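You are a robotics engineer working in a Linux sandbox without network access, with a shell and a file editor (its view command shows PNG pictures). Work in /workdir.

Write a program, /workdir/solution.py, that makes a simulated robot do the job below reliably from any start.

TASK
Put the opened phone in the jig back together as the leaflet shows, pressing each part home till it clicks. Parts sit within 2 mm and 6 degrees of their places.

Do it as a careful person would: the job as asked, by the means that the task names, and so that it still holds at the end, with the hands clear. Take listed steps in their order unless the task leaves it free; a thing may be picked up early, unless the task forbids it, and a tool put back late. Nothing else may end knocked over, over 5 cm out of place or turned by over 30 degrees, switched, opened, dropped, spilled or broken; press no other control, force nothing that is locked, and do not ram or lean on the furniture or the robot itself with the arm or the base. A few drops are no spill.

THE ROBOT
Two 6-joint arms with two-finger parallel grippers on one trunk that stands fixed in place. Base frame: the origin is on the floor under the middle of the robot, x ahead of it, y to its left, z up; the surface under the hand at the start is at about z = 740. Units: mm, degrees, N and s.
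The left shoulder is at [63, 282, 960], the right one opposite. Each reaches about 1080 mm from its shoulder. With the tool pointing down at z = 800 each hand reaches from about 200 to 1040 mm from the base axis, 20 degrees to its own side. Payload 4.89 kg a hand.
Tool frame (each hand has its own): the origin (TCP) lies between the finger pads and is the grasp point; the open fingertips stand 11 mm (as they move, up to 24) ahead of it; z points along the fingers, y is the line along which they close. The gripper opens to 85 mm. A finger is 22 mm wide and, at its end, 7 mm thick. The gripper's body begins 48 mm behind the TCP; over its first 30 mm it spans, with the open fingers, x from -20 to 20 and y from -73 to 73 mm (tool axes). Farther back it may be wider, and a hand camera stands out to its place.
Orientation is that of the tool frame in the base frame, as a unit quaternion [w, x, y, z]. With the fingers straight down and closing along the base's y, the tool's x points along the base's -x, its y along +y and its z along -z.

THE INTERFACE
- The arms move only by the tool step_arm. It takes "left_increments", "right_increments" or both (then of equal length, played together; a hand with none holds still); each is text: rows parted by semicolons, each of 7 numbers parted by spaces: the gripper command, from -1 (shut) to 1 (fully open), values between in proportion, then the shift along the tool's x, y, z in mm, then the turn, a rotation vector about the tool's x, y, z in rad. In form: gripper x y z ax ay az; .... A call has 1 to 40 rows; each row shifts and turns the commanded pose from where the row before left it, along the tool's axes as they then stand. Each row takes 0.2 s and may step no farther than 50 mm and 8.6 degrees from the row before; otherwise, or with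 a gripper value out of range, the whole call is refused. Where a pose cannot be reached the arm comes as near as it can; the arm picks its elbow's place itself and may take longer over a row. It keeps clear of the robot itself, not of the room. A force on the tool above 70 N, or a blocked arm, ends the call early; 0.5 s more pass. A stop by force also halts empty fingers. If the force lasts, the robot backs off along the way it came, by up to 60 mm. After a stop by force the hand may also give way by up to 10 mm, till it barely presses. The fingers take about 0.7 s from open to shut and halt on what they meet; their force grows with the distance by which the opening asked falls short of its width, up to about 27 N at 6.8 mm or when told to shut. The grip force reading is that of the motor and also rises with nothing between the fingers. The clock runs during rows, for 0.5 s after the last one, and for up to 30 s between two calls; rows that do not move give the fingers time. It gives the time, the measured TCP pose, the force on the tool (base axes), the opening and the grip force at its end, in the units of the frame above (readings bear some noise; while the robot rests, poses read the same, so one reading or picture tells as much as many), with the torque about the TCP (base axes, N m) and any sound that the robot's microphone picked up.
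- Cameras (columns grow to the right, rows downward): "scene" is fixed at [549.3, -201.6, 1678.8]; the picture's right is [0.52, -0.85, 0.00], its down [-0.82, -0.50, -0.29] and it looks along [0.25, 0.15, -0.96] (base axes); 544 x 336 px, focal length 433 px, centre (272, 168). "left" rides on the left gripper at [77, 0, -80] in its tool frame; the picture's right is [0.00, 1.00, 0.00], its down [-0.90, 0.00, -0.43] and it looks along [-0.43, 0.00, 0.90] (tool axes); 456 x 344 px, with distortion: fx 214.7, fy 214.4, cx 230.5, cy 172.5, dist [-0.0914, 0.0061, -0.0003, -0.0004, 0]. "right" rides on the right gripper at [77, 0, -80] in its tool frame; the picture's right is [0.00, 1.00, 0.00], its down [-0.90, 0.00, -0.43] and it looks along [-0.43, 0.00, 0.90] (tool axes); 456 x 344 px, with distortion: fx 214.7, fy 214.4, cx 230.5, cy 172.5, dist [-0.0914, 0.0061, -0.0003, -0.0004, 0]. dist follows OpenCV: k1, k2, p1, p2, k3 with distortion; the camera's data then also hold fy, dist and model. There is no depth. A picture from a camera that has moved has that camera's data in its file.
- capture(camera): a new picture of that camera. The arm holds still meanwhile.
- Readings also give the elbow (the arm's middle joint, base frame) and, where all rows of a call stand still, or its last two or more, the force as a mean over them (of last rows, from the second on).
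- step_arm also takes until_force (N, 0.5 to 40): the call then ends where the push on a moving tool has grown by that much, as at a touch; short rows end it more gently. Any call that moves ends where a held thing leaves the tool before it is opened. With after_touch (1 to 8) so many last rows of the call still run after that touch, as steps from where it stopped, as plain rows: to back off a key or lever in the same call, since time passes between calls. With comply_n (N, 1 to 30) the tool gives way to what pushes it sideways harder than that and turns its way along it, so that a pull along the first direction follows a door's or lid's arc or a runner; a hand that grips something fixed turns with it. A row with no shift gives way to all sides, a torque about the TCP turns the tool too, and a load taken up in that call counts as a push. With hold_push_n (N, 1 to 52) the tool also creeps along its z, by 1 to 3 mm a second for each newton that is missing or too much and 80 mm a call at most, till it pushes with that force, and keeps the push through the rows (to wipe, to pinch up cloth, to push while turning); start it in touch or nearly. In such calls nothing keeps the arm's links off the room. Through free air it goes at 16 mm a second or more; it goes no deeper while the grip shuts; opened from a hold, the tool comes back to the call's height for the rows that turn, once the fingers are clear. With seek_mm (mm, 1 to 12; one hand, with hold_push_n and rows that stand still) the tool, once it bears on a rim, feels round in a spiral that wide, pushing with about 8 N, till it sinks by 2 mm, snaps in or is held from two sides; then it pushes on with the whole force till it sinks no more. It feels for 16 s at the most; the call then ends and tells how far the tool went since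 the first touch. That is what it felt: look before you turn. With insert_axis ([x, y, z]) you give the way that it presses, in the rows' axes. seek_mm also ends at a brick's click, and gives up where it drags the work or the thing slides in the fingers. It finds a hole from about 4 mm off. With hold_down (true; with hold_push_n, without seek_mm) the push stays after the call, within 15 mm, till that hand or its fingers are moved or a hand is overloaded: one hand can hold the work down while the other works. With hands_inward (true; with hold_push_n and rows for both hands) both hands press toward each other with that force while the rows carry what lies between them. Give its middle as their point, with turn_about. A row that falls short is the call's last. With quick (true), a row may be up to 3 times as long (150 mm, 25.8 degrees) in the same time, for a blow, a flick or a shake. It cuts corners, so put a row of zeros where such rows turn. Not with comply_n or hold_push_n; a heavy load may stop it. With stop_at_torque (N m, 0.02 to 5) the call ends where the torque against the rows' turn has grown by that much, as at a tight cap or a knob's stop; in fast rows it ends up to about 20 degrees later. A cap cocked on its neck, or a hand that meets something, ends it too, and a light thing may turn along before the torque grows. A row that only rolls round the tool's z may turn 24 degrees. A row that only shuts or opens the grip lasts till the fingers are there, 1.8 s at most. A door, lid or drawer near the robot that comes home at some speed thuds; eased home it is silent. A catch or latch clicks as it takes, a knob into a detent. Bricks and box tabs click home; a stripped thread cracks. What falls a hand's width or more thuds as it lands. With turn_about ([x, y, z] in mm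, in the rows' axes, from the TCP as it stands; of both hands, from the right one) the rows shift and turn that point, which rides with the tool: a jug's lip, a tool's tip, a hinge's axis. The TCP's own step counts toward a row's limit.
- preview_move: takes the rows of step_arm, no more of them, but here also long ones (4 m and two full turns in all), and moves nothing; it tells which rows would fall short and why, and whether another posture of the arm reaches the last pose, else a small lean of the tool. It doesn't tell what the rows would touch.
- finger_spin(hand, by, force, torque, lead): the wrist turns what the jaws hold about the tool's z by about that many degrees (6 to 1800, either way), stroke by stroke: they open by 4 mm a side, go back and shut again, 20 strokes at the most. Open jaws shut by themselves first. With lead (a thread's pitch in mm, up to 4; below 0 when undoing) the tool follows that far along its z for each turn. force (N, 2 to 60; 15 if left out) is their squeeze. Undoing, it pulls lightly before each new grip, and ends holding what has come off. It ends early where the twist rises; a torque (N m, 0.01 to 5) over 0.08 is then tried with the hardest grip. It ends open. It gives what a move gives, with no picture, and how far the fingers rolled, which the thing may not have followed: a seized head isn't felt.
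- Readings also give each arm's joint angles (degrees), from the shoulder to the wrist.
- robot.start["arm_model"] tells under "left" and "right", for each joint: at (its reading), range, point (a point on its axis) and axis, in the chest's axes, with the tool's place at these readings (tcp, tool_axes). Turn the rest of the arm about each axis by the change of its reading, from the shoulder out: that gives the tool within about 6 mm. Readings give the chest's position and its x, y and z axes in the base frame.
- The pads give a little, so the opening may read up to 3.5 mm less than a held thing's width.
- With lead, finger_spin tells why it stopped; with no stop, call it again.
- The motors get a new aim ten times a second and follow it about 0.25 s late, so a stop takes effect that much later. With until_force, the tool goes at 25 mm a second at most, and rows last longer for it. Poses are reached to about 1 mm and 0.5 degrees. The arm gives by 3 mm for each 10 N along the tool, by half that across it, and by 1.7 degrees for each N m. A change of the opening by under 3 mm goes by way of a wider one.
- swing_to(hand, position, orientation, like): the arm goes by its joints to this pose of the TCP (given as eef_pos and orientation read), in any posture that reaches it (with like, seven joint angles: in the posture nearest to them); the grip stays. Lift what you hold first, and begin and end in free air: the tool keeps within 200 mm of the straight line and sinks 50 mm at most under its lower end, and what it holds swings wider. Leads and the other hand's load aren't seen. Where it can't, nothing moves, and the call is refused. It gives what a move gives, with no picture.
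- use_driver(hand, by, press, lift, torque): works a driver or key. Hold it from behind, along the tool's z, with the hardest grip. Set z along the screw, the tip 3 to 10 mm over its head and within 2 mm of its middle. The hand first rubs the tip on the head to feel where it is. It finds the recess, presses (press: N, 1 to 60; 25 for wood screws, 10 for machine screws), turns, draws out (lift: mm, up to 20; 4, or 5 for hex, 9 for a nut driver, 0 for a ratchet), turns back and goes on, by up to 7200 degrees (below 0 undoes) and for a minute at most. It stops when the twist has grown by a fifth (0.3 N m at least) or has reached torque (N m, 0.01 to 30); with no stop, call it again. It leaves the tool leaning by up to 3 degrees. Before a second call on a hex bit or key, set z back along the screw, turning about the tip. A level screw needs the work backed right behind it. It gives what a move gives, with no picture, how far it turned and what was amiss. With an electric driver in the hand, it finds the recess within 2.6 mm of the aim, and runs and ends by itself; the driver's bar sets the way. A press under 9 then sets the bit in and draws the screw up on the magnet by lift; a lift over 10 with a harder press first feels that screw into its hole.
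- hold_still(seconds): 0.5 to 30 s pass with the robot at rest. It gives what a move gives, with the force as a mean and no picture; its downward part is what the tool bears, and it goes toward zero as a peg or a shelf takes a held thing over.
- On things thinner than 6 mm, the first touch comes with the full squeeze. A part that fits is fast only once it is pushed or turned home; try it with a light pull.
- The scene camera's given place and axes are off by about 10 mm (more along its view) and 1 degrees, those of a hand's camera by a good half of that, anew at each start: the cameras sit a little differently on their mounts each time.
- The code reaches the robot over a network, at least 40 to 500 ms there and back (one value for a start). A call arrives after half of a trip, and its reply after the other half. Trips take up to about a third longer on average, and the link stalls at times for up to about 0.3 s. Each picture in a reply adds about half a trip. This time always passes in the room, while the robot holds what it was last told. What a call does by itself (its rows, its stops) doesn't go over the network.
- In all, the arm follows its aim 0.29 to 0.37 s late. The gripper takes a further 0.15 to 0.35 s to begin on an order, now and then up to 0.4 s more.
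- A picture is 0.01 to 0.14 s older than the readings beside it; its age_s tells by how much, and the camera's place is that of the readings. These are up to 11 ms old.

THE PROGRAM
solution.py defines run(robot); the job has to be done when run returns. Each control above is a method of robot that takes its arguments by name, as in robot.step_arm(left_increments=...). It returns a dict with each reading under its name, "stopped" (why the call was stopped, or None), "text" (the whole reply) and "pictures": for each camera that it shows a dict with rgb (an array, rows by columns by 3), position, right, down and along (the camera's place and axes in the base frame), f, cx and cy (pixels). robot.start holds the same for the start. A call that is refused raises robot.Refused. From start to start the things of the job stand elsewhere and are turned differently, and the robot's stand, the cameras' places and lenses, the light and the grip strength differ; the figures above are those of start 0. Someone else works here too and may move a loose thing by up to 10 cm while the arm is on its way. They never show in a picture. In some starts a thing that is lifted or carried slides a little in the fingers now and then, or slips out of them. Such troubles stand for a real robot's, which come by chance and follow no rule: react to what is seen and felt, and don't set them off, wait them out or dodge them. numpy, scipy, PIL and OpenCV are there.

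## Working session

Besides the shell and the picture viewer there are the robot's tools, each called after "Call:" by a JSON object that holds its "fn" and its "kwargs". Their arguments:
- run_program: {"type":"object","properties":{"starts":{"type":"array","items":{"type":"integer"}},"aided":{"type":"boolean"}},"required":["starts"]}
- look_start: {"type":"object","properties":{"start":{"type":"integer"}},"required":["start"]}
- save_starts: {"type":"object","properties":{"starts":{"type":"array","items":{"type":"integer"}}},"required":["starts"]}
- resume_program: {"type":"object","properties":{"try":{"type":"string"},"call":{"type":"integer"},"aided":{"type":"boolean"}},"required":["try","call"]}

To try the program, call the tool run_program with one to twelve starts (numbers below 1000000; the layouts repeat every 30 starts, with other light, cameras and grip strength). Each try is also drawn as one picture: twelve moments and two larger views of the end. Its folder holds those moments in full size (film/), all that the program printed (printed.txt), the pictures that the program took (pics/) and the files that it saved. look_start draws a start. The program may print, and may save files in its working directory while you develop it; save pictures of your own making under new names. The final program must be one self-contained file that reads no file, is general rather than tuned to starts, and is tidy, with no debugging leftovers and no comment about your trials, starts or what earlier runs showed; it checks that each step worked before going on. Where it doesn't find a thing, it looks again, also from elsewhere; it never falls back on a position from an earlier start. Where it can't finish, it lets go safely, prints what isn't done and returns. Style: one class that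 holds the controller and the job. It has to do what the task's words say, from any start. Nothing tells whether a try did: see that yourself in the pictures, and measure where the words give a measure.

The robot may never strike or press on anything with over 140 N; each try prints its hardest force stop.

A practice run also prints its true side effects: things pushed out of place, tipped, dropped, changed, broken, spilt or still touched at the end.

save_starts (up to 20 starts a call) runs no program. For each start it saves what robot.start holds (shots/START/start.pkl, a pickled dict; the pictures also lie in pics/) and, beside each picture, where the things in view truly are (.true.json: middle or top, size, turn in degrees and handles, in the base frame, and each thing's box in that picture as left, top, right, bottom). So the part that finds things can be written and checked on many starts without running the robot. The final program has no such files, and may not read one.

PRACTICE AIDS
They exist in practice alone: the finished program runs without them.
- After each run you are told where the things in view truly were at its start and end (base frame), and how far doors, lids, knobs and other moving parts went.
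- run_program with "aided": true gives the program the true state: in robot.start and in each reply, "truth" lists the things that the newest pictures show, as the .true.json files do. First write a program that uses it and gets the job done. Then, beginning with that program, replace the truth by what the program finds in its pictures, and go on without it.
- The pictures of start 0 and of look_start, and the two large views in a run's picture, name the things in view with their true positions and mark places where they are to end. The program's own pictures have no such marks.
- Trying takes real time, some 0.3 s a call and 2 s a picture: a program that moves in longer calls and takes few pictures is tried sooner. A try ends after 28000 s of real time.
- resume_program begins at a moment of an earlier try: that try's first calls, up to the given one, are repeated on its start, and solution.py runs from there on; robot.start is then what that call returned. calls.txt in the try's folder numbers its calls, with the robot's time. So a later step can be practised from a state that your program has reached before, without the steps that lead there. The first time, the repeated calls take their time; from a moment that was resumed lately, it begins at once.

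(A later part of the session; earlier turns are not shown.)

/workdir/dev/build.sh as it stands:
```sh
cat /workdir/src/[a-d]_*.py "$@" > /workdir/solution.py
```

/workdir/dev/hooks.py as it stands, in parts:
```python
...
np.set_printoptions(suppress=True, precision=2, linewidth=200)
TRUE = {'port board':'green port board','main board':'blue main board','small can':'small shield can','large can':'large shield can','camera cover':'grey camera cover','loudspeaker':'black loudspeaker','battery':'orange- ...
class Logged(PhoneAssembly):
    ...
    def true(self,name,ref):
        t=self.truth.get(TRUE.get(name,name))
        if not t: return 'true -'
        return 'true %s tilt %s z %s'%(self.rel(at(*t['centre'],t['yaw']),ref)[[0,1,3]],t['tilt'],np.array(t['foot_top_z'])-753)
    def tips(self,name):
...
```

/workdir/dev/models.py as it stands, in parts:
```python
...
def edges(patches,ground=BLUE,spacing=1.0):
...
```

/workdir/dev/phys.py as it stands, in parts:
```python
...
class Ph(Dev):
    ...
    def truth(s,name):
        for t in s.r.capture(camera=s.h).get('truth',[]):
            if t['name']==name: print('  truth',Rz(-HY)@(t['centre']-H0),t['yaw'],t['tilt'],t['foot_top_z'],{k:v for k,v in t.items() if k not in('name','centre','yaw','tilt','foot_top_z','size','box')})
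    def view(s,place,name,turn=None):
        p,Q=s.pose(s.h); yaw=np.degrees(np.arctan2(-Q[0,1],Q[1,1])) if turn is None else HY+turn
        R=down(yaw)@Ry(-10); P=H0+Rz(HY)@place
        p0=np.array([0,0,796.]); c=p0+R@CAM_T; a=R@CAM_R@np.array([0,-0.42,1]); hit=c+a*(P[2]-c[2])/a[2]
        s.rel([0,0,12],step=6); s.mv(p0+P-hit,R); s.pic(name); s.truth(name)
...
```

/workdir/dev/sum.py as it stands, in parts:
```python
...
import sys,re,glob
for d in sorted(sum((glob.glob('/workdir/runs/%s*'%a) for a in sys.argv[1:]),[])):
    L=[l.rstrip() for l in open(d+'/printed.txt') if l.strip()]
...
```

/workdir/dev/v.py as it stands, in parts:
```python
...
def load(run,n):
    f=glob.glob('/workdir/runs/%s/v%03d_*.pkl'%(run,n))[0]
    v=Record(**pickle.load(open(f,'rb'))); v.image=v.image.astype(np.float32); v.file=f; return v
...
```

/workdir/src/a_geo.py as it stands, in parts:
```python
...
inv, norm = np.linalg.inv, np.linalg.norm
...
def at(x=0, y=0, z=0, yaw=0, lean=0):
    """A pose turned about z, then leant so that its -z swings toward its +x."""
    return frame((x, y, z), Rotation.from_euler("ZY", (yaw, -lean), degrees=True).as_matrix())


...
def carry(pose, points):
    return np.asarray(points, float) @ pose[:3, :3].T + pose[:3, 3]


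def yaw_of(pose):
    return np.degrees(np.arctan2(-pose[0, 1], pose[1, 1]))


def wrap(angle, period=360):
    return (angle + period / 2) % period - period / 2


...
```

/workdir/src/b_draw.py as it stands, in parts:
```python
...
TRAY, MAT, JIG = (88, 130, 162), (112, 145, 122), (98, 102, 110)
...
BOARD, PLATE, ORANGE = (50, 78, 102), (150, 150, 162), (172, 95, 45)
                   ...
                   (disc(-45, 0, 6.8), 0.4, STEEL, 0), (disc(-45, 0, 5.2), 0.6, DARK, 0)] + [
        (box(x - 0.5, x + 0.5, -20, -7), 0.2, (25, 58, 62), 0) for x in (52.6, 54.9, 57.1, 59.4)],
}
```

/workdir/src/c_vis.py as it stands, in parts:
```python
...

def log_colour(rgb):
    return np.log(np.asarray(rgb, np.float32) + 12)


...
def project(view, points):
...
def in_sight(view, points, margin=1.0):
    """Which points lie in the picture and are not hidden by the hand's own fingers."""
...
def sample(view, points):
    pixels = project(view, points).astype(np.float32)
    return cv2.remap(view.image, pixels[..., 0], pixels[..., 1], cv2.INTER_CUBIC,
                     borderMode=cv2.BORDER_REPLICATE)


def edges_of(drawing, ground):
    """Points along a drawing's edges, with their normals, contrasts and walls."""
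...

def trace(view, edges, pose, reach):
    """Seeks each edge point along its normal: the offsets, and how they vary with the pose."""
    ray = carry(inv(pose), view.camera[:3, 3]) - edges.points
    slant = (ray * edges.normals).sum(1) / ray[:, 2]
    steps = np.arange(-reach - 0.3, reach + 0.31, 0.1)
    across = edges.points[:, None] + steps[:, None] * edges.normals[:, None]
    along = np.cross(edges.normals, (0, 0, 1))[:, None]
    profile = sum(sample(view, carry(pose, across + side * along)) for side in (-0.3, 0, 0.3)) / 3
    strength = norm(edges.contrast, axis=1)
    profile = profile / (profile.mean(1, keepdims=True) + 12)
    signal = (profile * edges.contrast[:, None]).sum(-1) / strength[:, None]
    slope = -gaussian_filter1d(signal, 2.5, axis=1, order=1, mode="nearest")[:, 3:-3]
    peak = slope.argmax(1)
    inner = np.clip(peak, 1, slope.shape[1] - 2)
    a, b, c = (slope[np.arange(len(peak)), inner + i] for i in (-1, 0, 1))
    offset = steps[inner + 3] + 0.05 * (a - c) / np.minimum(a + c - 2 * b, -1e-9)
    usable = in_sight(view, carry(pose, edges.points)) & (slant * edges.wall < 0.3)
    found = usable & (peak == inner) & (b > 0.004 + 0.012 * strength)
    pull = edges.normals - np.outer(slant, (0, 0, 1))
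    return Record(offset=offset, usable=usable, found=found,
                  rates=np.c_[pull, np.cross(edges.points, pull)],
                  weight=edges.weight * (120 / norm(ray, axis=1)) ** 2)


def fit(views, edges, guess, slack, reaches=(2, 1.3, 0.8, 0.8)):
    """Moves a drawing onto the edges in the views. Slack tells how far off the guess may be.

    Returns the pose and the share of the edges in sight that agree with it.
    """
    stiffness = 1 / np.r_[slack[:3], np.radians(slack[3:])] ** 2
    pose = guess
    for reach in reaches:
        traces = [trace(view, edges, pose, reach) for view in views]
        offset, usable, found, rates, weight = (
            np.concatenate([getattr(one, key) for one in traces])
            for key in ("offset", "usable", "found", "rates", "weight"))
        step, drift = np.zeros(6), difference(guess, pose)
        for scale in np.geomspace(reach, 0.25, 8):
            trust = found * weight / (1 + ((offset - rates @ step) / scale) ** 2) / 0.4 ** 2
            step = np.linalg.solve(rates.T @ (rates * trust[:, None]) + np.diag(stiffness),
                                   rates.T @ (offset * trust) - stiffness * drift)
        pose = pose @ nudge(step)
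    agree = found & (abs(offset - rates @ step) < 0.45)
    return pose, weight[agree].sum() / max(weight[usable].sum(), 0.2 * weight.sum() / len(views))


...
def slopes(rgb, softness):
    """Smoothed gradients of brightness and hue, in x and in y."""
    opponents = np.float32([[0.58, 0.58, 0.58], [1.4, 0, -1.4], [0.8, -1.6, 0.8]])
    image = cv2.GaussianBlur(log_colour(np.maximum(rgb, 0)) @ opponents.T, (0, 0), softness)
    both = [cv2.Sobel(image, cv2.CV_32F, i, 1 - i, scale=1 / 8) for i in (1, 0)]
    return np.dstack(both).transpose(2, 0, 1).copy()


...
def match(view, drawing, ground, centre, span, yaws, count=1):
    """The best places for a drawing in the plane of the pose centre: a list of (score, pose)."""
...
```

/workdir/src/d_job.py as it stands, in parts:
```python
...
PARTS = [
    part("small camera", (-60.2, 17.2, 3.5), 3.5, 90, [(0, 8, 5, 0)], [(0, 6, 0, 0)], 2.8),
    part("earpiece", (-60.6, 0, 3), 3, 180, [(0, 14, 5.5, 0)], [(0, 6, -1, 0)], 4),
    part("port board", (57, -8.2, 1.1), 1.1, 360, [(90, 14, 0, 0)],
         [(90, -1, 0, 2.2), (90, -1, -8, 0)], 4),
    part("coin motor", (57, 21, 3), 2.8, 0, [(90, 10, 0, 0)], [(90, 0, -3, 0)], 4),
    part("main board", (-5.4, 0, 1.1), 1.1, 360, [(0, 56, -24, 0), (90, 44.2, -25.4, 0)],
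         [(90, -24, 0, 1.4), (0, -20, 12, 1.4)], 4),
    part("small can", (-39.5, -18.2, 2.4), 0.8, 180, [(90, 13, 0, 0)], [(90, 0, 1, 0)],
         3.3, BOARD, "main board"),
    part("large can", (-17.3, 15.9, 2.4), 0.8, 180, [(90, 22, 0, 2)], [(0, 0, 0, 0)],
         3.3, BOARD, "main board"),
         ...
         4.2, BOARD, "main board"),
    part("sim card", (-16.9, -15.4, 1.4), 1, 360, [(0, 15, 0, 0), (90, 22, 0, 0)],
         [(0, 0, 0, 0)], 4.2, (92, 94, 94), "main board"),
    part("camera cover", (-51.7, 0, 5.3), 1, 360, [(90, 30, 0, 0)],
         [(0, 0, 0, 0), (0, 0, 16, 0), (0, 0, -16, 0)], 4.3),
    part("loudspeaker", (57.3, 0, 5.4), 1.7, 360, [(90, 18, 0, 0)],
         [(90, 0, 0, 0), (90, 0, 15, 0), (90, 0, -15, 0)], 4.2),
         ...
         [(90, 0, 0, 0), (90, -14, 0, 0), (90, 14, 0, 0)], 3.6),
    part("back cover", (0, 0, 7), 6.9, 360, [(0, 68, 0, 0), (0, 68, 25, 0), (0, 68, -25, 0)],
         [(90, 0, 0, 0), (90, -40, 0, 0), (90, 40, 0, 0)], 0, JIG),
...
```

View /workdir/tmp/a.png

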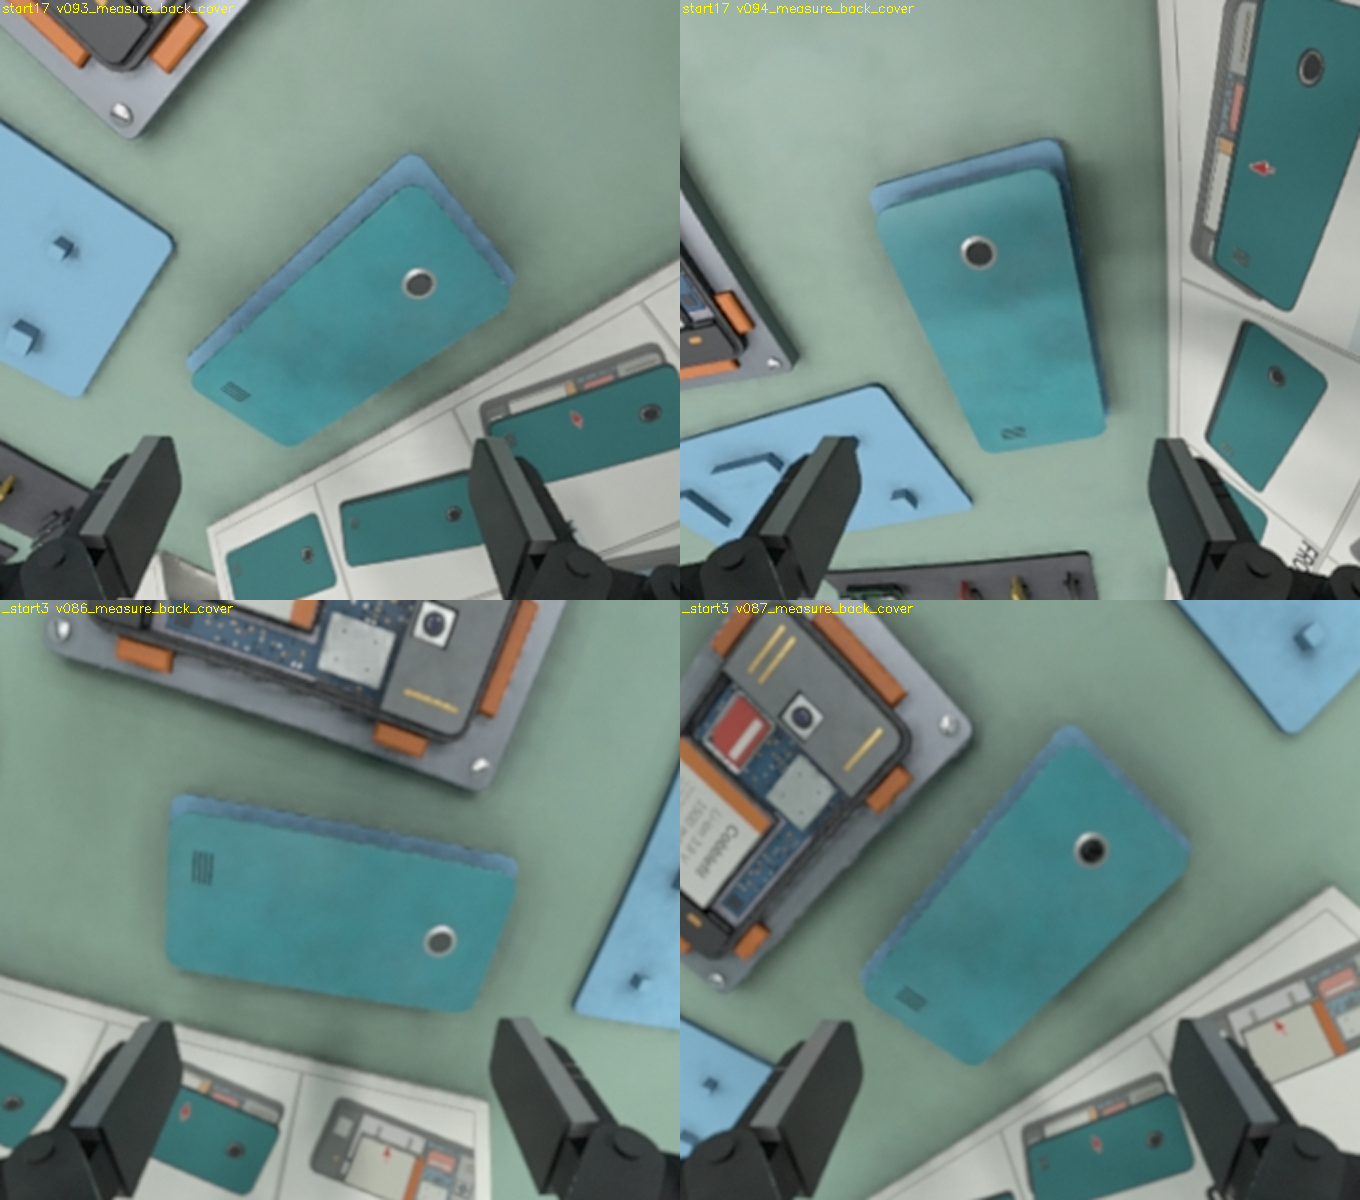

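```bash
cd /workdir && cat > dev/rep.py <<'E'
"""offline replay helpers"""
import sys,glob,pickle,re
exec(''.join(open(f).read() for f in sorted(glob.glob('/workdir/src/[a-d]_*.py'))))
np.set_printoptions(suppress=True,precision=2,linewidth=190)
TRUE = {'port board':'green port board','main board':'blue main board','small can':'small shield can','large can':'large shield can','camera cover':'grey camera cover','loudspeaker':'black loudspeaker','battery':'orange-tipped battery','back cover':'teal back cover'}
P={p.name:p for p in PARTS}
def loadf(f):
    v=Record(**pickle.load(open(f,'rb'))); v.image=v.image.astype(np.float32); v.file=f; return v
def load(run,n): return loadf(glob.glob('/workdir/runs/%s/v%03d_*.pkl'%(run,n))[0])
def views(run,who,name): return [loadf(f) for f in sorted(glob.glob('/workdir/runs/%s/v*_%s_%s.pkl'%(run,who,name.replace(' ','_'))))]
def tr(v,name): return v.truth.get(TRUE.get(name,name))
def truepose(v,name,z=None):
    t=tr(v,name); return t and at(t['centre'][0],t['centre'][1],t['foot_top_z'][1] if z is None else z,t['yaw'])
def rel(T,ref): q=inv(ref)@T; return np.r_[q[:3,3],yaw_of(q)]
def runs(*pats): return sorted(d.split('/')[-1] for p in pats for d in glob.glob('/workdir/runs/%s*'%p))
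def patchshare(vs,part,ground,pose):
    E=edges_of(part.drawing,ground); T=[trace(v,E,pose,0.8) for v in vs]; out=[]
    for k in np.unique(E.patch):
        m=E.patch==k; out.append('%d:%.0f/%.0f'%(k,sum((t.weight*(t.found&(abs(t.offset)<.45)))[m].sum() for t in T),sum((t.weight*t.usable)[m].sum() for t in T)))
    return ' '.join(out)
E
cat > tmp/t.py <<'E'
exec(open('/workdir/dev/rep.py').read())
for name in ('back cover','camera cover','sim card','loudspeaker','small camera'):
  part=P[name]; print(name)
  for run in runs('020','017'):
    vs=views(run,'measure',name)[:2]
    if len(vs)<2 or not tr(vs[0],name): continue
    g=truepose(vs[0],name,753+part.rest); o=[]
    for ground in (TRAY,MAT,JIG):
        pose,q=fit(vs,edges_of(part.drawing,ground),g,(3,3,.1,.01,.01,6)); o.append('%.2f'%q)
        if ground==TRAY: s=patchshare(vs,part,ground,pose)
    print('  ',run,o,s)
E
python3 tmp/t.py; grep -h "inspected" -B0 runs/020_start*/printed.txt | head -0; python3 - <<'E'
import re,glob,numpy as np
np.set_printoptions(suppress=True,precision=2,linewidth=190)
D={}
for f in sorted(glob.glob('/workdir/runs/020_*/printed.txt')+glob.glob('/workdir/runs/017_*/printed.txt')):
    for b in re.split(r'\n(?===)',open(f).read())[1:]:
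        name=b[3:].split(' t ')[0]; I=[np.array(re.findall(r'\[([^\]]*)\]',l)[0].split(),float) for l in b.split('\n') if 'inspected' in l]
        R=[np.array(re.findall(r'\[([^\]]*)\]',l)[0].split(),float) for l in b.split('\n') if 'released' in l]
        if len(I)==2 and len(R)==1: D.setdefault(name,[]).append(np.r_[R[0],I[0],I[1]-I[0]])
for k,v in D.items(): print('%-13s'%k,len(v),np.mean(v,0),np.std(v,0))
E
```

```text
back cover
   017_start5 ['0.61', '0.60', '0.62'] 0:45/85 1:9/23 2:19/23 3:12/18 4:12/18 5:13/18 6:13/18
   020_start1 ['0.74', '0.75', '0.79'] 0:36/78 1:19/23 2:20/23 3:22/23 4:19/23 5:21/23 6:20/22
   020_start17 ['0.50', '0.51', '0.54'] 0:26/63 1:23/24 2:22/24 3:6/16 4:3/16 5:1/15 6:5/15
   020_start2 ['0.58', '0.57', '0.62'] 0:31/76 1:13/22 2:15/22 3:18/23 4:15/23 5:13/23 6:18/23
   020_start3 ['0.44', '0.46', '0.52'] 0:25/86 1:11/22 2:14/22 3:16/21 4:9/21 5:10/21 6:11/21
camera cover
   017_start5 ['0.61', '0.56', '0.94'] 0:29/176 1:36/53 2:77/77 3:75/76 4:51/61
   020_start1 ['0.71', '0.64', '0.97'] 0:37/128 1:35/53 2:76/77 3:72/76 4:57/60
   020_start17 ['0.58', '0.52', '0.80'] 0:59/130 1:18/52 2:65/75 3:54/74 4:32/59
   020_start2 ['0.69', '0.63', '0.98'] 0:40/132 1:34/63 2:74/74 3:72/73 4:56/60
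   020_start3 ['0.62', '0.58', '0.98'] 0:28/158 1:31/48 2:68/68 3:67/67 4:52/55
   020_start4 ['0.66', '0.60', '0.95'] 0:47/139 1:27/67 2:77/79 3:75/78 4:55/63
sim card
   017_start5 ['0.98', '0.97', '0.99'] 0:65/67 1:65/65
   020_start1 ['0.93', '0.91', '0.93'] 0:56/65 1:64/64
   020_start17 ['0.93', '0.89', '0.96'] 0:71/82 1:63/63
   020_start2 ['0.87', '0.87', '0.87'] 0:46/62 1:62/62
   020_start3 ['0.93', '0.90', '0.94'] 0:65/73 1:58/58
   020_start4 ['0.63', '0.60', '0.61'] 0:41/67 1:41/66
loudspeaker
   017_start5 ['0.92', '0.92', '0.93'] 0:86/103 1:95/95 2:19/19
   020_start1 ['0.98', '0.98', '0.98'] 0:97/101 1:94/94 2:18/19
   020_start17 ['0.97', '0.97', '0.97'] 0:94/102 1:93/93 2:19/19
   020_start2 ['0.82', '0.83', '0.82'] 0:69/100 1:87/93 2:19/19
   020_start3 ['0.99', '0.99', '0.99'] 0:97/98 1:86/87 2:18/18
   020_start4 ['0.81', '0.80', '0.81'] 0:88/114 1:82/98 2:18/19
small camera
   017_start5 ['0.82', '0.81', '0.82'] 0:24/24 1:11/18
   020_start1 ['0.91', '0.91', '0.91'] 0:30/30 1:14/19
   020_start17 ['0.85', '0.85', '0.85'] 0:23/23 1:12/18
   020_start2 ['0.87', '0.87', '0.87'] 0:30/30 1:13/19
   020_start3 ['0.88', '0.90', '0.89'] 0:22/22 1:13/17
   020_start4 ['0.76', '0.76', '0.76'] 0:31/31 1:7/19
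small camera  6 [ 0.23 -0.01  4.11  0.16 -0.78  0.11  1.13  0.05  0.08 -0.07] [0.27 0.29 0.4  0.19 0.24 0.55 1.56 0.21 0.17 1.83]
earpiece      6 [-0.04 -0.12  5.45 -0.01 -0.83 -0.09 -0.51  0.28 -0.12  0.13] [0.26 0.31 0.27 0.22 0.3  0.55 1.35 0.29 0.08 0.29]
port board    6 [-0.12 -0.04  8.41 -0.06  0.06  0.43  0.75  0.4   0.01 -0.35] [0.26 0.42 0.55 0.07 0.77 0.26 2.22 0.42 0.39 1.14]
coin motor    6 [-0.16  0.05  5.74  0.15 -0.71  0.37  0.    0.48  0.06  0.  ] [0.31 0.33 0.73 0.15 1.08 0.6  0.   1.31 0.36 0.  ]
main board    6 [ 0.06 -0.19  7.45  0.03 -0.41  0.03  0.02  0.16  0.02  0.12] [0.17 0.36 0.41 0.17 0.3  0.32 0.49 0.23 0.17 0.08]
large can     6 [-0.07 -0.06  3.8  -0.06 -0.08 -0.09  0.27  0.06  0.01  0.08] [0.22 0.19 0.33 0.23 0.33 0.33 1.65 0.24 0.27 0.25]
large camera  6 [ 0.3  -0.1   3.37  0.06  0.12 -0.03 -0.47 -0.19 -0.13  0.06] [0.43 0.39 0.29 0.18 0.22 0.15 0.84 0.16 0.31 0.18]
sim card      6 [-0.07 -0.29  6.66 -0.08  0.05 -0.06 -0.73 -0.23  0.22 -0.4 ] [0.19 0.22 0.66 0.12 0.54 0.32 1.43 0.38 0.39 0.38]
camera cover  6 [-0.06  0.17  3.22 -0.   -0.1  -0.07  0.3  -0.09  0.04  0.03] [0.26 0.36 0.35 0.15 0.22 0.5  0.58 0.19 0.18 0.2 ]
loudspeaker   6 [-0.36  0.07  3.14 -0.01  0.19  0.27 -0.3   0.1   0.2   0.19] [0.51 0.37 0.52 0.15 0.31 0.25 0.36 0.32 0.29 0.15]
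battery       5 [ 0.11 -0.07  3.01  0.05  0.28  0.01 -0.06 -0.17  0.2  -0.  ] [0.17 0.49 0.61 0.24 0.2  0.18 0.1  0.23 0.22 0.13]
back cover    4 [-0.3  -0.02  1.42  0.05 -0.16 -0.07 -0.04 -0.38  0.23 -0.07] [0.24 0.23 0.17 0.19 0.12 0.39 0.19 0.22 0.37 0.08]
small can     5 [ 0.26  0.19  4.06  0.15  0.04 -0.29  0.09  0.04  0.12 -0.02] [0.18 0.24 0.16 0.18 0.1  0.28 0.84 0.03 0.16 0.35]
```

```bash
cd /workdir && cat dev/avg.py; ls runs/020_start1 | head -22
```

```text
exec(open('/workdir/dev/v.py').read().split("if __name__")[0])
edges=edges_of(HANDSET,JIG); px=0.125
xs=np.arange(-75,75,px); ys=np.arange(38,-38,-px); acc={}
for r in sorted(glob.glob('/workdir/runs/0[12][4-90]_start*')):
    r=r.split('/')[-1]
    if r<'014': continue
    for n in (2,3,7,8):
        v=load(r,n); H=v.handset
        h=match(v,HANDSET,JIG,H,30,range(-6,7,2))
        pose,share=fit([v],edges,h[0][1],(5,5,10,2,2,3),(3,2,2,1.3,.8,.8))
        g=carry(pose,np.stack([*np.meshgrid(xs,ys),np.full((len(ys),len(xs)),2.1)],-1))
        im=sample(v,g); im/=np.median(im[200:400,200:280],(0,1)); acc.setdefault(0,[]).append(im.astype(np.float16))
m=np.mean(acc[0],0,dtype=np.float32); print(len(acc[0])); np.save('tmp/avg.npy',m)
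g=m.mean(2); g=g+1.5*(g-cv2.GaussianBlur(g,(0,0),6))
def crop(x0,x1):
    c=g[:,int((x0+75)/px):int((x1+75)/px)]; lo,hi=np.percentile(c[60:-60,60:-60],(1,80)); c=np.clip((c-lo)/(hi-lo)*200,0,255).astype(np.uint8)
    c=cv2.cvtColor(cv2.resize(c,None,fx=1.75,fy=1.75),cv2.COLOR_GRAY2BGR); s=1.75/px
    for x in range(-75,75,5):
        if x0<=x<x1: cv2.line(c,(int((x-x0)*s),0),(int((x-x0)*s),15),(0,255,255)); cv2.putText(c,str(x),(int((x-x0)*s)-10,28),0,0.4,(0,255,255))
    for y in range(-35,36,5): cv2.line(c,(0,int((38-y)*s)),(15,int((38-y)*s)),(0,255,255)); cv2.putText(c,str(y),(17,int((38-y)*s)+4),0,0.4,(0,255,255))
    return c
cv2.imwrite('tmp/a.png',np.hstack([crop(-75,-48),crop(42,74)]))
calls.txt
film
film.png
pics
printed.txt
solution.py
v001_find_handset_start.pkl
v002_calibrate_start.pkl
v003_calibrate_start.pkl
v004_calibrate_start.pkl
v005_calibrate_start.pkl
v006_calibrate_start.pkl
v007_calibrate_start.pkl
v008_calibrate_start.pkl
v009_survey_start.pkl
v010_survey_start.pkl
v011_survey_start.pkl
v012_survey_start.pkl
v013_survey_start.pkl
v014_measure_small_camera.pkl
v015_measure_small_camera.pkl
v016_pick_small_camera.pkl
```

```bash
cd /workdir && python3 dev/avg.py
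```

```text
52
```

View /workdir/tmp/a.png

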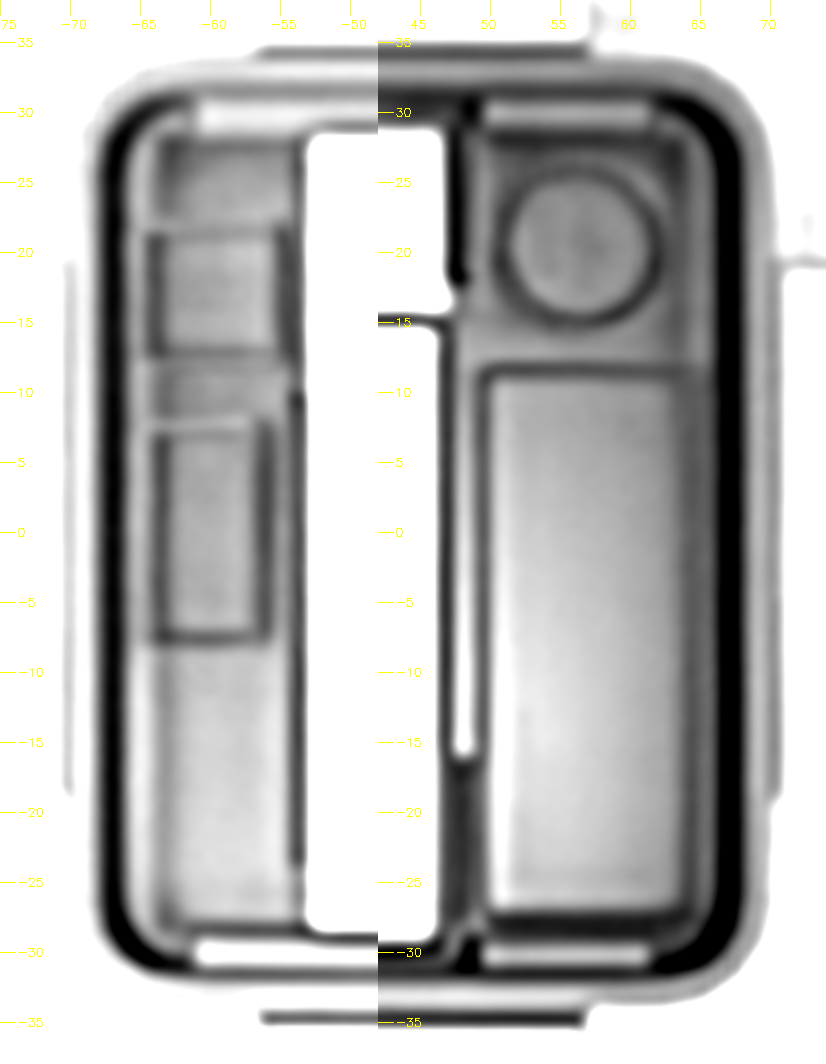

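```bash
cd /workdir && python3 - <<'E'
exec(open('/workdir/dev/rep.py').read())
v=load('020_start1',19)
for k in ('open handset','small camera','earpiece'): print(v.truth.get(k))
print(list(v.truth))
E
ls shots shots/0 shots/0/pics 2>/dev/null | head -50; tail -5 runs/020_start1/calls.txt | cut -c1-300
```

```text
{'name': 'open handset', 'centre': [742.0, -50.0, 754.0], 'size': [140.0, 68.0, 8.0], 'yaw': -45.0, 'tilt': 0, 'foot_top_z': [750.0, 758.0]}
{'name': 'small camera', 'centre': [712.0, 6.0, 755.0], 'size': [8.0, 8.0, 4.0], 'yaw': -45.0, 'tilt': 0, 'foot_top_z': [753.0, 757.0]}
{'name': 'earpiece', 'centre': [620.0, 113.0, 755.0], 'size': [6.0, 14.0, 3.0], 'yaw': -28.0, 'tilt': 0, 'foot_top_z': [753.0, 756.0]}
['earpiece', 'small camera', 'green port board', 'blue main board', 'large shield can', 'small shield can', 'large camera', 'sim card', 'grey camera cover', 'black loudspeaker', 'orange-tipped battery', 'teal back cover', 'blue parts rest', 'open handset', 'phone leaflet']
shots:
0
1
10
11
12
13
14
15
16
17
18
19
2
20
21
22
23
24
25
26
27
28
29
3
4
5
6
7
8
9

shots/0:
pics
start.pkl

shots/0/pics:
000_left.json
000_left.png
000_left.true.json
000_right.json
000_right.png
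000_right.true.json
000_scene.json
000_scene.png
000_scene.true.json
577 903.7 s step_arm
578 905.4 s step_arm
579 905.6 s capture
580 907.1 s step_arm
581 911.4 s step_arm
```

```bash
cd /workdir && cat > tmp/t.py <<'E'
exec(open('/workdir/dev/rep.py').read())
def overlay(v,part,ground,pose,half=60,sc=5):
    E=edges_of(part.drawing,ground); t=trace(v,E,pose,1.3)
    u,w=np.round(project(v,pose[:3,3])); im=cv2.getRectSubPix(v.image,(2*half,2*half),(u+.5,w+.5))
    im=np.ascontiguousarray(np.clip(cv2.resize(im,None,fx=sc,fy=sc,interpolation=cv2.INTER_CUBIC),0,255)[...,::-1].astype(np.uint8))
    px=(project(v,carry(pose,E.points+t.offset[:,None]*E.normals))-(u-half+1,w-half+1)+.5)*sc
    for p,f,us,o in zip(px,t.found,t.usable,t.offset):
        if us: cv2.circle(im,tuple(map(int,p)),1,(0,255,0) if f and abs(o)<.45 else (0,255,255) if f else (0,0,255),-1)
    return im
ims=[]
for name,run,half,sc in (('camera cover','020_start17',60,5),('back cover','020_start3',100,3)):
    part=P[name]; vs=views(run,'measure',name)[:2]; g=truepose(vs[0],name,753+part.rest)
    pose,q=fit(vs,edges_of(part.drawing,TRAY),g,(3,3,.1,.01,.01,6)); ims.append(np.hstack([overlay(v,part,TRAY,pose,half,sc) for v in vs]))
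cv2.imwrite('tmp/a.png',np.vstack(ims))
E
python3 tmp/t.py
```

```text
Traceback (most recent call last):
  File "/workdir/tmp/t.py", line 13, in <module>
    pose,q=fit(vs,edges_of(part.drawing,TRAY),g,(3,3,.1,.01,.01,6)); ims.append(np.hstack([overlay(v,part,TRAY,pose,half,sc) for v in vs]))
                                                                                           ~~~~~~~^^^^^^^^^^^^^^^^^^^^^^^^^^
  File "/workdir/tmp/t.py", line 8, in overlay
    if us: cv2.circle(im,tuple(map(int,p)),1,(0,255,0) if f and abs(o)<.45 else (0,255,255) if f else (0,0,255),-1)
           ~~~~~~~~~~^^^^^^^^^^^^^^^^^^^^^^^^^^^^^^^^^^^^^^^^^^^^^^^^^^^^^^^^^^^^^^^^^^^^^^^^^^^^^^^^^^^^^^^^^^^^^^
cv2.error: OpenCV(4.12.0) :-1: error: (-5:Bad argument) in function 'circle'
> Overload resolution failed:
>  - Can't parse 'center'. Sequence item with index 0 has a wrong type
>  - Can't parse 'center'. Sequence item with index 0 has a wrong type
```

View /workdir/tmp/a.png

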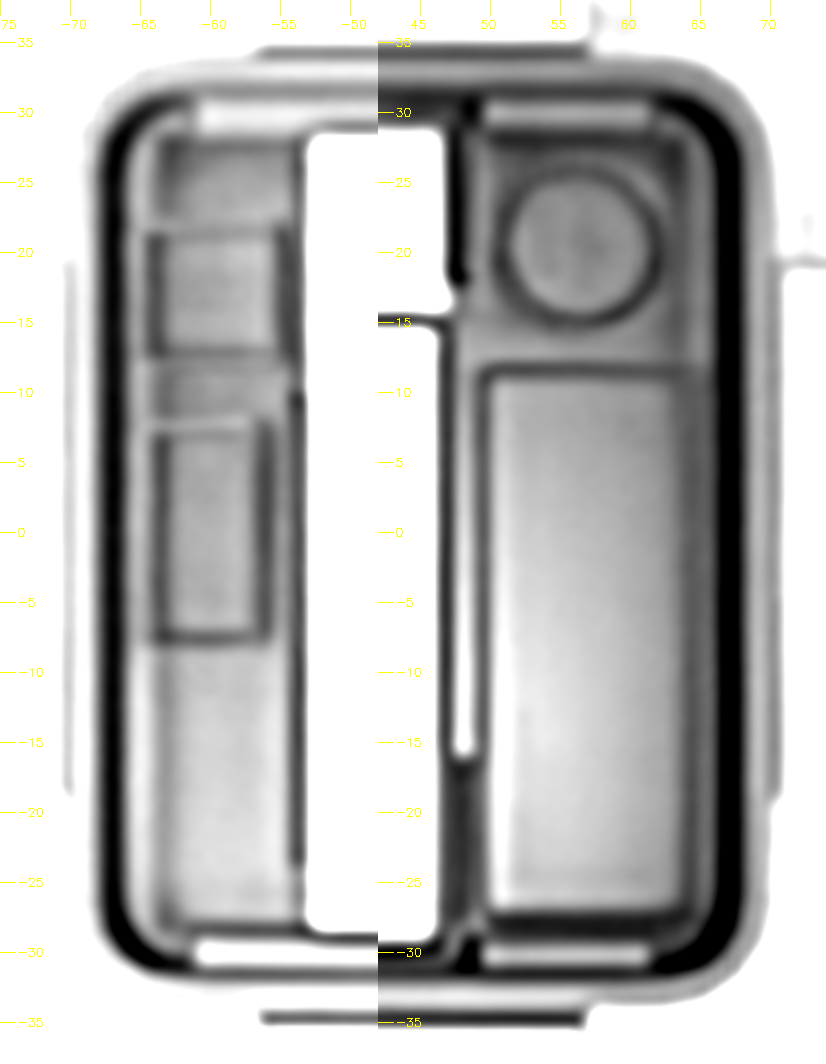

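```bash
cd /workdir && cat >> dev/rep.py <<'E'
def overlay(v,part,ground,pose,half=60,sc=5,gain=1):
    E=edges_of(part.drawing,ground); t=trace(v,E,pose,1.3)
    u,w=np.round(project(v,pose[:3,3])); im=cv2.getRectSubPix(v.image,(2*half,2*half),(u+.5,w+.5))
    im=np.ascontiguousarray(np.clip(gain*cv2.resize(im,None,fx=sc,fy=sc,interpolation=cv2.INTER_CUBIC),0,255)[...,::-1].astype(np.uint8))
    px=(project(v,carry(pose,E.points+(t.offset*t.found)[:,None]*E.normals))-(u-half+1,w-half+1)+.5)*sc
    for p,f,us,o in zip(px,t.found,t.usable,t.offset):
        if us: cv2.circle(im,tuple(map(int,p)),1,(0,255,0) if f and abs(o)<.45 else (0,255,255) if f else (0,0,255),-1)
    return im
E
cat > tmp/t.py <<'E'
exec(open('/workdir/dev/rep.py').read())
ims=[]
for name,run,half,sc in (('camera cover','020_start17',60,4),('back cover','020_start3',80,3)):
    part=P[name]; vs=views(run,'measure',name)[:2]; g=truepose(vs[0],name,753+part.rest)
    pose,q=fit(vs,edges_of(part.drawing,TRAY),g,(3,3,.1,.01,.01,6)); ims.append(np.hstack([overlay(v,part,TRAY,pose,half,sc) for v in vs]))
cv2.imwrite('tmp/a.png',np.vstack(ims))
E
python3 tmp/t.py
```

```text
(no output)
```

View /workdir/tmp/a.png

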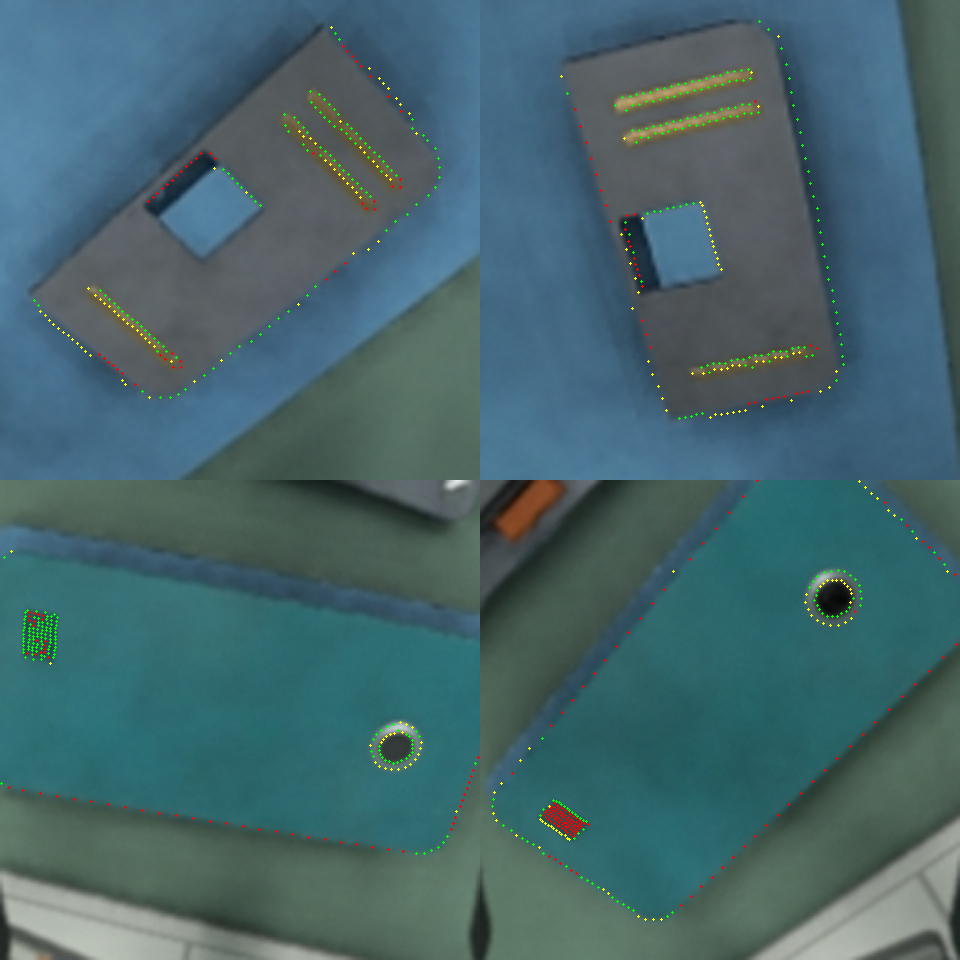

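```bash
cd /workdir && cp -r src tmp/src_020 && cat > dev/ev.py <<'E'
"""positives and negatives for measure, cached guesses"""
exec(open('/workdir/dev/rep.py').read())
import os
R=runs('020','017','014')
def guess_for(vs,part,guess,yaws):
    spots=[]
    for v in vs:
        hits=[(*h,g) for g in (TRAY,MAT,JIG,BOARD) for h in match(v,part.drawing,g,guess,14,yaws)]
        if not hits: return None
        score,guess,ground=max(hits,key=lambda h:h[0]); spots.append(guess[:3,3]); yaws=range(-12,13,3) if part.period else [0]
    return score,at(*np.mean(spots,0),yaw_of(guess)),ground
if not os.path.exists('tmp/cases.pkl'):
    cases=[]; rng=np.random.default_rng(0)
    for run in R:
        for part in PARTS:
            vs=views(run,'measure',part.name)[:2]
            if len(vs)<2 or not tr(vs[0],part.name): continue
            g=truepose(vs[0],part.name,753+part.rest); files=[v.file for v in vs]
            cases.append((True,part.name,files,g,guess_for(vs,part,g,range(-12,13,3) if part.period else [0])))
            for k in rng.permutation(13)[:3]:
                o=PARTS[k]
                if o is part: continue
                c=at(g[0,3],g[1,3],753+o.rest); h=guess_for(vs,o,c,range(0,o.period or 1,10))
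                t=truepose(vs[0],o.name)
                if h and (t is None or norm((t-h[1])[:2,3])>8): cases.append((False,o.name,files,part.name,h))
    pickle.dump(cases,open('tmp/cases.pkl','wb'))
cases=pickle.load(open('tmp/cases.pkl','rb')); pos={}; neg=[]
for ok,name,files,g,(m,guess,ground) in cases:
    part=P[name]; vs=[loadf(f) for f in files]
    slack=(3,3,.1,.01,.01) if ok else (3,3,2,4,4)
    pose,q=fit(vs,edges_of(part.drawing,ground),guess,(*slack,6 if part.period else .01))
    if ok: e=rel(g,pose); pos.setdefault(name,[]).append([m,q,e[0],e[1],wrap(e[3],part.period or 1e-6)])
    else: neg.append((round(q,2),round(m,2),name,g))
for k,v in pos.items(): v=np.array(v); print('%-13s'%k,len(v),'min m %.2f q %.2f mean q %.2f'%(v[:,0].min(),v[:,1].min(),v[:,1].mean()),'bias',v[:,2:].mean(0),'sd',v[:,2:].std(0))
for n in sorted(neg)[::-1][:12]: print(*n,end=' | ')
print(len(neg),np.percentile([n[0] for n in neg],(50,90,97)))
E
time python3 dev/ev.py
```

```text
small camera  9 min m 0.60 q 0.74 mean q 0.84 bias [-0.16 -0.19  0.37] sd [0.42 0.34 0.63]
earpiece      9 min m 0.68 q 0.87 mean q 0.92 bias [-0.18 -0.03 -0.18] sd [0.36 0.26 0.4 ]
port board    9 min m 0.70 q 0.81 mean q 0.86 bias [0.01 0.06 0.53] sd [0.39 0.36 0.47]
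coin motor    9 min m 0.71 q 0.82 mean q 0.95 bias [0.05 0.02 0.  ] sd [0.23 0.27 0.  ]
main board    9 min m 0.62 q 0.88 mean q 0.92 bias [-0.06 -0.3  -0.2 ] sd [0.36 0.36 0.29]
small can     8 min m 0.64 q 0.86 mean q 0.98 bias [-0.06 -0.26  0.06] sd [0.37 0.31 0.4 ]
large can     7 min m 0.66 q 0.89 mean q 0.98 bias [-0.01 -0.19  0.03] sd [0.29 0.31 0.37]
large camera  7 min m 0.65 q 0.77 mean q 0.88 bias [-0.01 -0.05  0.16] sd [0.31 0.2  0.21]
sim card      7 min m 0.79 q 0.65 mean q 0.89 bias [-0.01  0.33  0.43] sd [0.23 0.36 0.59]
camera cover  7 min m 0.56 q 0.58 mean q 0.76 bias [-0.03  0.13 -0.14] sd [0.44 0.24 0.24]
loudspeaker   7 min m 0.75 q 0.81 mean q 0.93 bias [-0.17  0.16  0.29] sd [0.2  0.33 0.51]
battery       7 min m 0.74 q 0.97 mean q 0.99 bias [ 0.19 -0.01  0.49] sd [0.21 0.33 0.51]
back cover    6 min m 0.52 q 0.52 mean q 0.65 bias [ 0.06 -0.04  0.29] sd [0.28 0.37 0.34]
0.67 0.51 small can loudspeaker | 0.66 0.38 earpiece camera cover | 0.64 0.32 large can battery | 0.64 0.29 large can battery | 0.6 0.22 camera cover main board | 0.59 0.47 small can loudspeaker | 0.59 0.37 earpiece main board | 0.56 0.38 large can sim card | 0.55 0.5 small can loudspeaker | 0.54 0.43 earpiece main board | 0.52 0.39 earpiece camera cover | 0.52 0.33 large can battery | 281 [0.17 0.4  0.55]
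real	2m7.764s
user	2m5.295s
sys	0m2.547s
```

```bash
cd /workdir && python3 - <<'E'
s=open('src/c_vis.py').read()
old=s[s.index('def trace('):s.index('def fit(')]
new='''def trace(view, edges, pose, reach):
    """Seeks each edge point along its normal: the offsets, and how they vary with the pose."""
    ray = carry(inv(pose), view.camera[:3, 3]) - edges.points
    slant = (ray * edges.normals).sum(1) / ray[:, 2]
    grain = np.maximum(norm(ray, axis=1) / 130, 1)
    steps = np.outer(grain, np.arange(-reach - 0.3, reach + 0.31, 0.1))
    across = edges.points[:, None] + steps[..., None] * edges.normals[:, None]
    along = np.cross(edges.normals, (0, 0, 1))[:, None]
    profile = sum(sample(view, carry(pose, across + side * along)) for side in (-0.3, 0, 0.3)) / 3
    profile = profile / (profile.mean(1, keepdims=True) + 12)
    slope = -gaussian_filter1d(profile, 2.5, axis=1, order=1, mode="nearest")[:, 3:-3]
    seen, wanted = slope @ OPPONENTS.T, edges.contrast @ OPPONENTS.T
    likeness = (seen * wanted[:, None]).sum(-1) / norm(wanted, axis=1)[:, None]
    slope = norm(slope, axis=2) * np.clip(2 * likeness / (norm(seen, axis=2) + 1e-6), 0, 1)
    peak, each = slope.argmax(1), np.arange(len(slope))
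    inner = np.clip(peak, 1, slope.shape[1] - 2)
    a, b, c = (slope[each, inner + i] for i in (-1, 0, 1))
    offset = steps[each, inner + 3] + 0.05 * grain * (a - c) / np.minimum(a + c - 2 * b, -1e-9)
    usable = in_sight(view, carry(pose, edges.points)) & (slant * edges.wall < 0.3)
    found = usable & (peak == inner) & (b > 0.004 + 0.012 * norm(edges.contrast, axis=1))
    pull = edges.normals - np.outer(slant, (0, 0, 1))
    return Record(offset=offset / grain, usable=usable, found=found, weight=edges.weight,
                  rates=np.c_[pull, np.cross(edges.points, pull)] / grain[:, None])


'''
s=s.replace(old,new)
s=s.replace('''    opponents = np.float32([[0.58, 0.58, 0.58], [1.4, 0, -1.4], [0.8, -1.6, 0.8]])
''','').replace('@ opponents.T','@ OPPONENTS.T')
s=s.replace('''def log_colour(rgb):''','''OPPONENTS = np.float32([[0.58, 0.58, 0.58], [1.4, 0, -1.4], [0.8, -1.6, 0.8]])


def log_colour(rgb):''')
open('src/c_vis.py','w').write(s)
s=open('src/b_draw.py').read()
s=s.replace("0.2, (25, 58, 62), 0) for x in (52.6","0.2, (25, 58, 62), None) for x in (52.6")
open('src/b_draw.py','w').write(s)
E
time python3 dev/ev.py
```

```text
small camera  9 min m 0.60 q 0.78 mean q 0.88 bias [-0.16 -0.2   0.34] sd [0.43 0.35 0.62]
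earpiece      9 min m 0.68 q 0.91 mean q 0.95 bias [-0.19 -0.06  0.09] sd [0.37 0.23 0.33]
port board    9 min m 0.70 q 0.89 mean q 0.93 bias [0.02 0.05 0.55] sd [0.4  0.36 0.47]
coin motor    9 min m 0.71 q 0.77 mean q 0.95 bias [0.04 0.02 0.  ] sd [0.23 0.29 0.  ]
main board    9 min m 0.62 q 0.87 mean q 0.92 bias [-0.07 -0.29 -0.18] sd [0.36 0.36 0.29]
small can     8 min m 0.64 q 0.89 mean q 0.98 bias [-0.06 -0.26  0.05] sd [0.37 0.31 0.4 ]
large can     7 min m 0.66 q 0.90 mean q 0.98 bias [-0.01 -0.19  0.04] sd [0.29 0.31 0.37]
large camera  7 min m 0.65 q 0.77 mean q 0.93 bias [-0.02 -0.05  0.17] sd [0.31 0.21 0.23]
sim card      7 min m 0.79 q 0.57 mean q 0.90 bias [-0.05  0.31  0.53] sd [0.22 0.34 0.7 ]
camera cover  7 min m 0.56 q 0.83 mean q 0.89 bias [-0.18  0.04  0.06] sd [0.39 0.25 0.34]
loudspeaker   7 min m 0.75 q 0.82 mean q 0.93 bias [-0.17  0.15  0.31] sd [0.2  0.33 0.52]
battery       7 min m 0.74 q 0.98 mean q 1.00 bias [ 0.16 -0.    0.52] sd [0.22 0.33 0.49]
back cover    6 min m 0.52 q 0.83 mean q 0.89 bias [ 0.06 -0.    0.31] sd [0.27 0.34 0.34]
0.67 0.51 small can loudspeaker | 0.65 0.38 earpiece camera cover | 0.65 0.32 large can battery | 0.64 0.29 large can battery | 0.62 0.22 camera cover main board | 0.6 0.47 small can loudspeaker | 0.59 0.33 earpiece camera cover | 0.57 0.5 small can loudspeaker | 0.57 0.39 earpiece camera cover | 0.57 0.38 large can sim card | 0.55 0.45 large can sim card | 0.54 0.43 earpiece main board | 281 [0.21 0.45 0.57]
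real	0m16.626s
user	0m16.420s
sys	0m0.397s
```

```bash
cd /workdir && python3 - <<'E'
import re,glob
for f in sorted(glob.glob('/workdir/runs/020_*/printed.txt')+glob.glob('/workdir/runs/01[47]_*/printed.txt')):
    o=[]
    for b in re.split(r'\n(?===)',open(f).read())[1:]:
        g=[re.search(r'tilt (\d+)',l) for l in b.split('\n') if l.strip().startswith(('gripped','over'))][:2]
        o.append('/'.join(x[1] for x in g if x).ljust(5))
    print(f.split('/')[-2].ljust(12),' '.join(o))
E
grep -h "left the tool" -B3 -A2 runs/01[4-9]*/printed.txt | cut -c1-200 | head -30
```

```text
014_start0   0/1   0/0   30/4  5/5   1/1   74   
014_start5   0/1   1/1   4/4   2/3   0    
014_start8   0/1   2/2   3/3   0/1   0/1   2/2   9/11  0/0   2/2   1/1   5/4   0/1   0/1  
017_start5   8/8   1/1   0/0   7/7   2/2   5/5   0/1   1/2   3/2   1/1   0/0   0/0   0/0  
020_start1   1/1   5/5   8/20  7/7   2/1   2/1   0/0   1/2   3/2   2/3   5/5   0/0   1/1  
020_start17  2/2   2/2   4/4   2/2   1/1   1/1   6/6   3/4   1/1   0/0   1/1   0/0        
020_start2   3/3   5/5   4/3   2/2   1/1   1/1   1/2   1/1   2/2   1/1   5/5   0/0   0/0  
020_start3   5/5   0/1   0/0   1/1   0/0   5/5   2/1   2/2   2/2   2/2   2/1   0/0   0/0  
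020_start4   11/11 2/2   8/7   5/5   0/0   2/2   0/0   1/2   4/4   2/2   3/3   0/18 
== main board t 431.5 v 37
  measured m0.48 q0.76 [-224.67 -128.84    1.14  106.26] true [-0.31 -0.29  0.01] tilt 0 z [0. 3.]
  gripped right 56 yaw 61 lean 0 [-0.43  0.51  0.19] op 56.0 6.3 true [ 0.53 -0.23  0.17] tilt 0 z [0. 3.]
   STOPPED stopped in row 3 (right hand): the held thing left the tool; the commanded pose is now the measured one
Not done: the arm was stopped on its way

--
    pushfull touch [-0.19 -0.11 -0.21] f[-0.5  0.6  0.5] op 22.2/0.1
      c1 [-0.19 -0.11 -0.01] f[-0.7 -1.4  5.4] op 16.3/1.2
      closed [-0.03 -0.58  0.49] f[-0.2 -1.   5.3] op 0.1/13.6
   STOPPED stopped in row 4 (right hand): the held thing left the tool; the commanded pose is now the measured one
      lifted true [0.56 0.83 0.  ] tilt 0 z [-13. -12.] 0.1 18.8
   dropped true [  0.31  -6.27 -10.76] tilt 0 z [-13. -12.]
--
    pushfull touch [ 0.29 -0.87  0.06] f[-0.2  0.2  0. ] op 19.9/0.1
      c1 [ 0.65 -0.27 -0.04] f[-1.5  0.   5.8] op 15.2/1.8
      closed [ 0.75 -0.1   0.06] f[-1.1 -1.   5.6] op 12.9/22.0
   STOPPED stopped in row 4 (right hand): the held thing left the tool; the commanded pose is now the measured one
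      lifted true [-3.09  0.69  4.  ] tilt 0 z [-13. -11.] 0.3 18.1
   dropped true [-2.29 -0.43 -9.76] tilt 0 z [-13. -11.]
--
    pushfull touch [ 1.51  0.33 -0.28] f[ 0.1  0.2 -0.7] op 29.1/0.0
      c1 [1.3  0.42 0.02] f[-1.1 -0.4  5.3] op 23.8/1.2
      closed [1.51 0.33 0.22] f[-1.  -0.1  4.6] op 21.8/22.0
   STOPPED stopped in row 4 (right hand): the held thing left the tool; the commanded pose is now the measured one
      lifted true [-4.23  0.37 -1.  ] tilt 0 z [-13. -11.] 0.1 18.0
   dropped true [-4.61 -0.06  4.24] tilt 0 z [-13. -11.]
--
   dropped true [ 0.63 -0.8  -0.76] tilt 0 z [-13. -10.]
    push touch [-0.32  0.48 -1.23] f[ 0.6 -0.5  0. ] op 62.4/0.1
```

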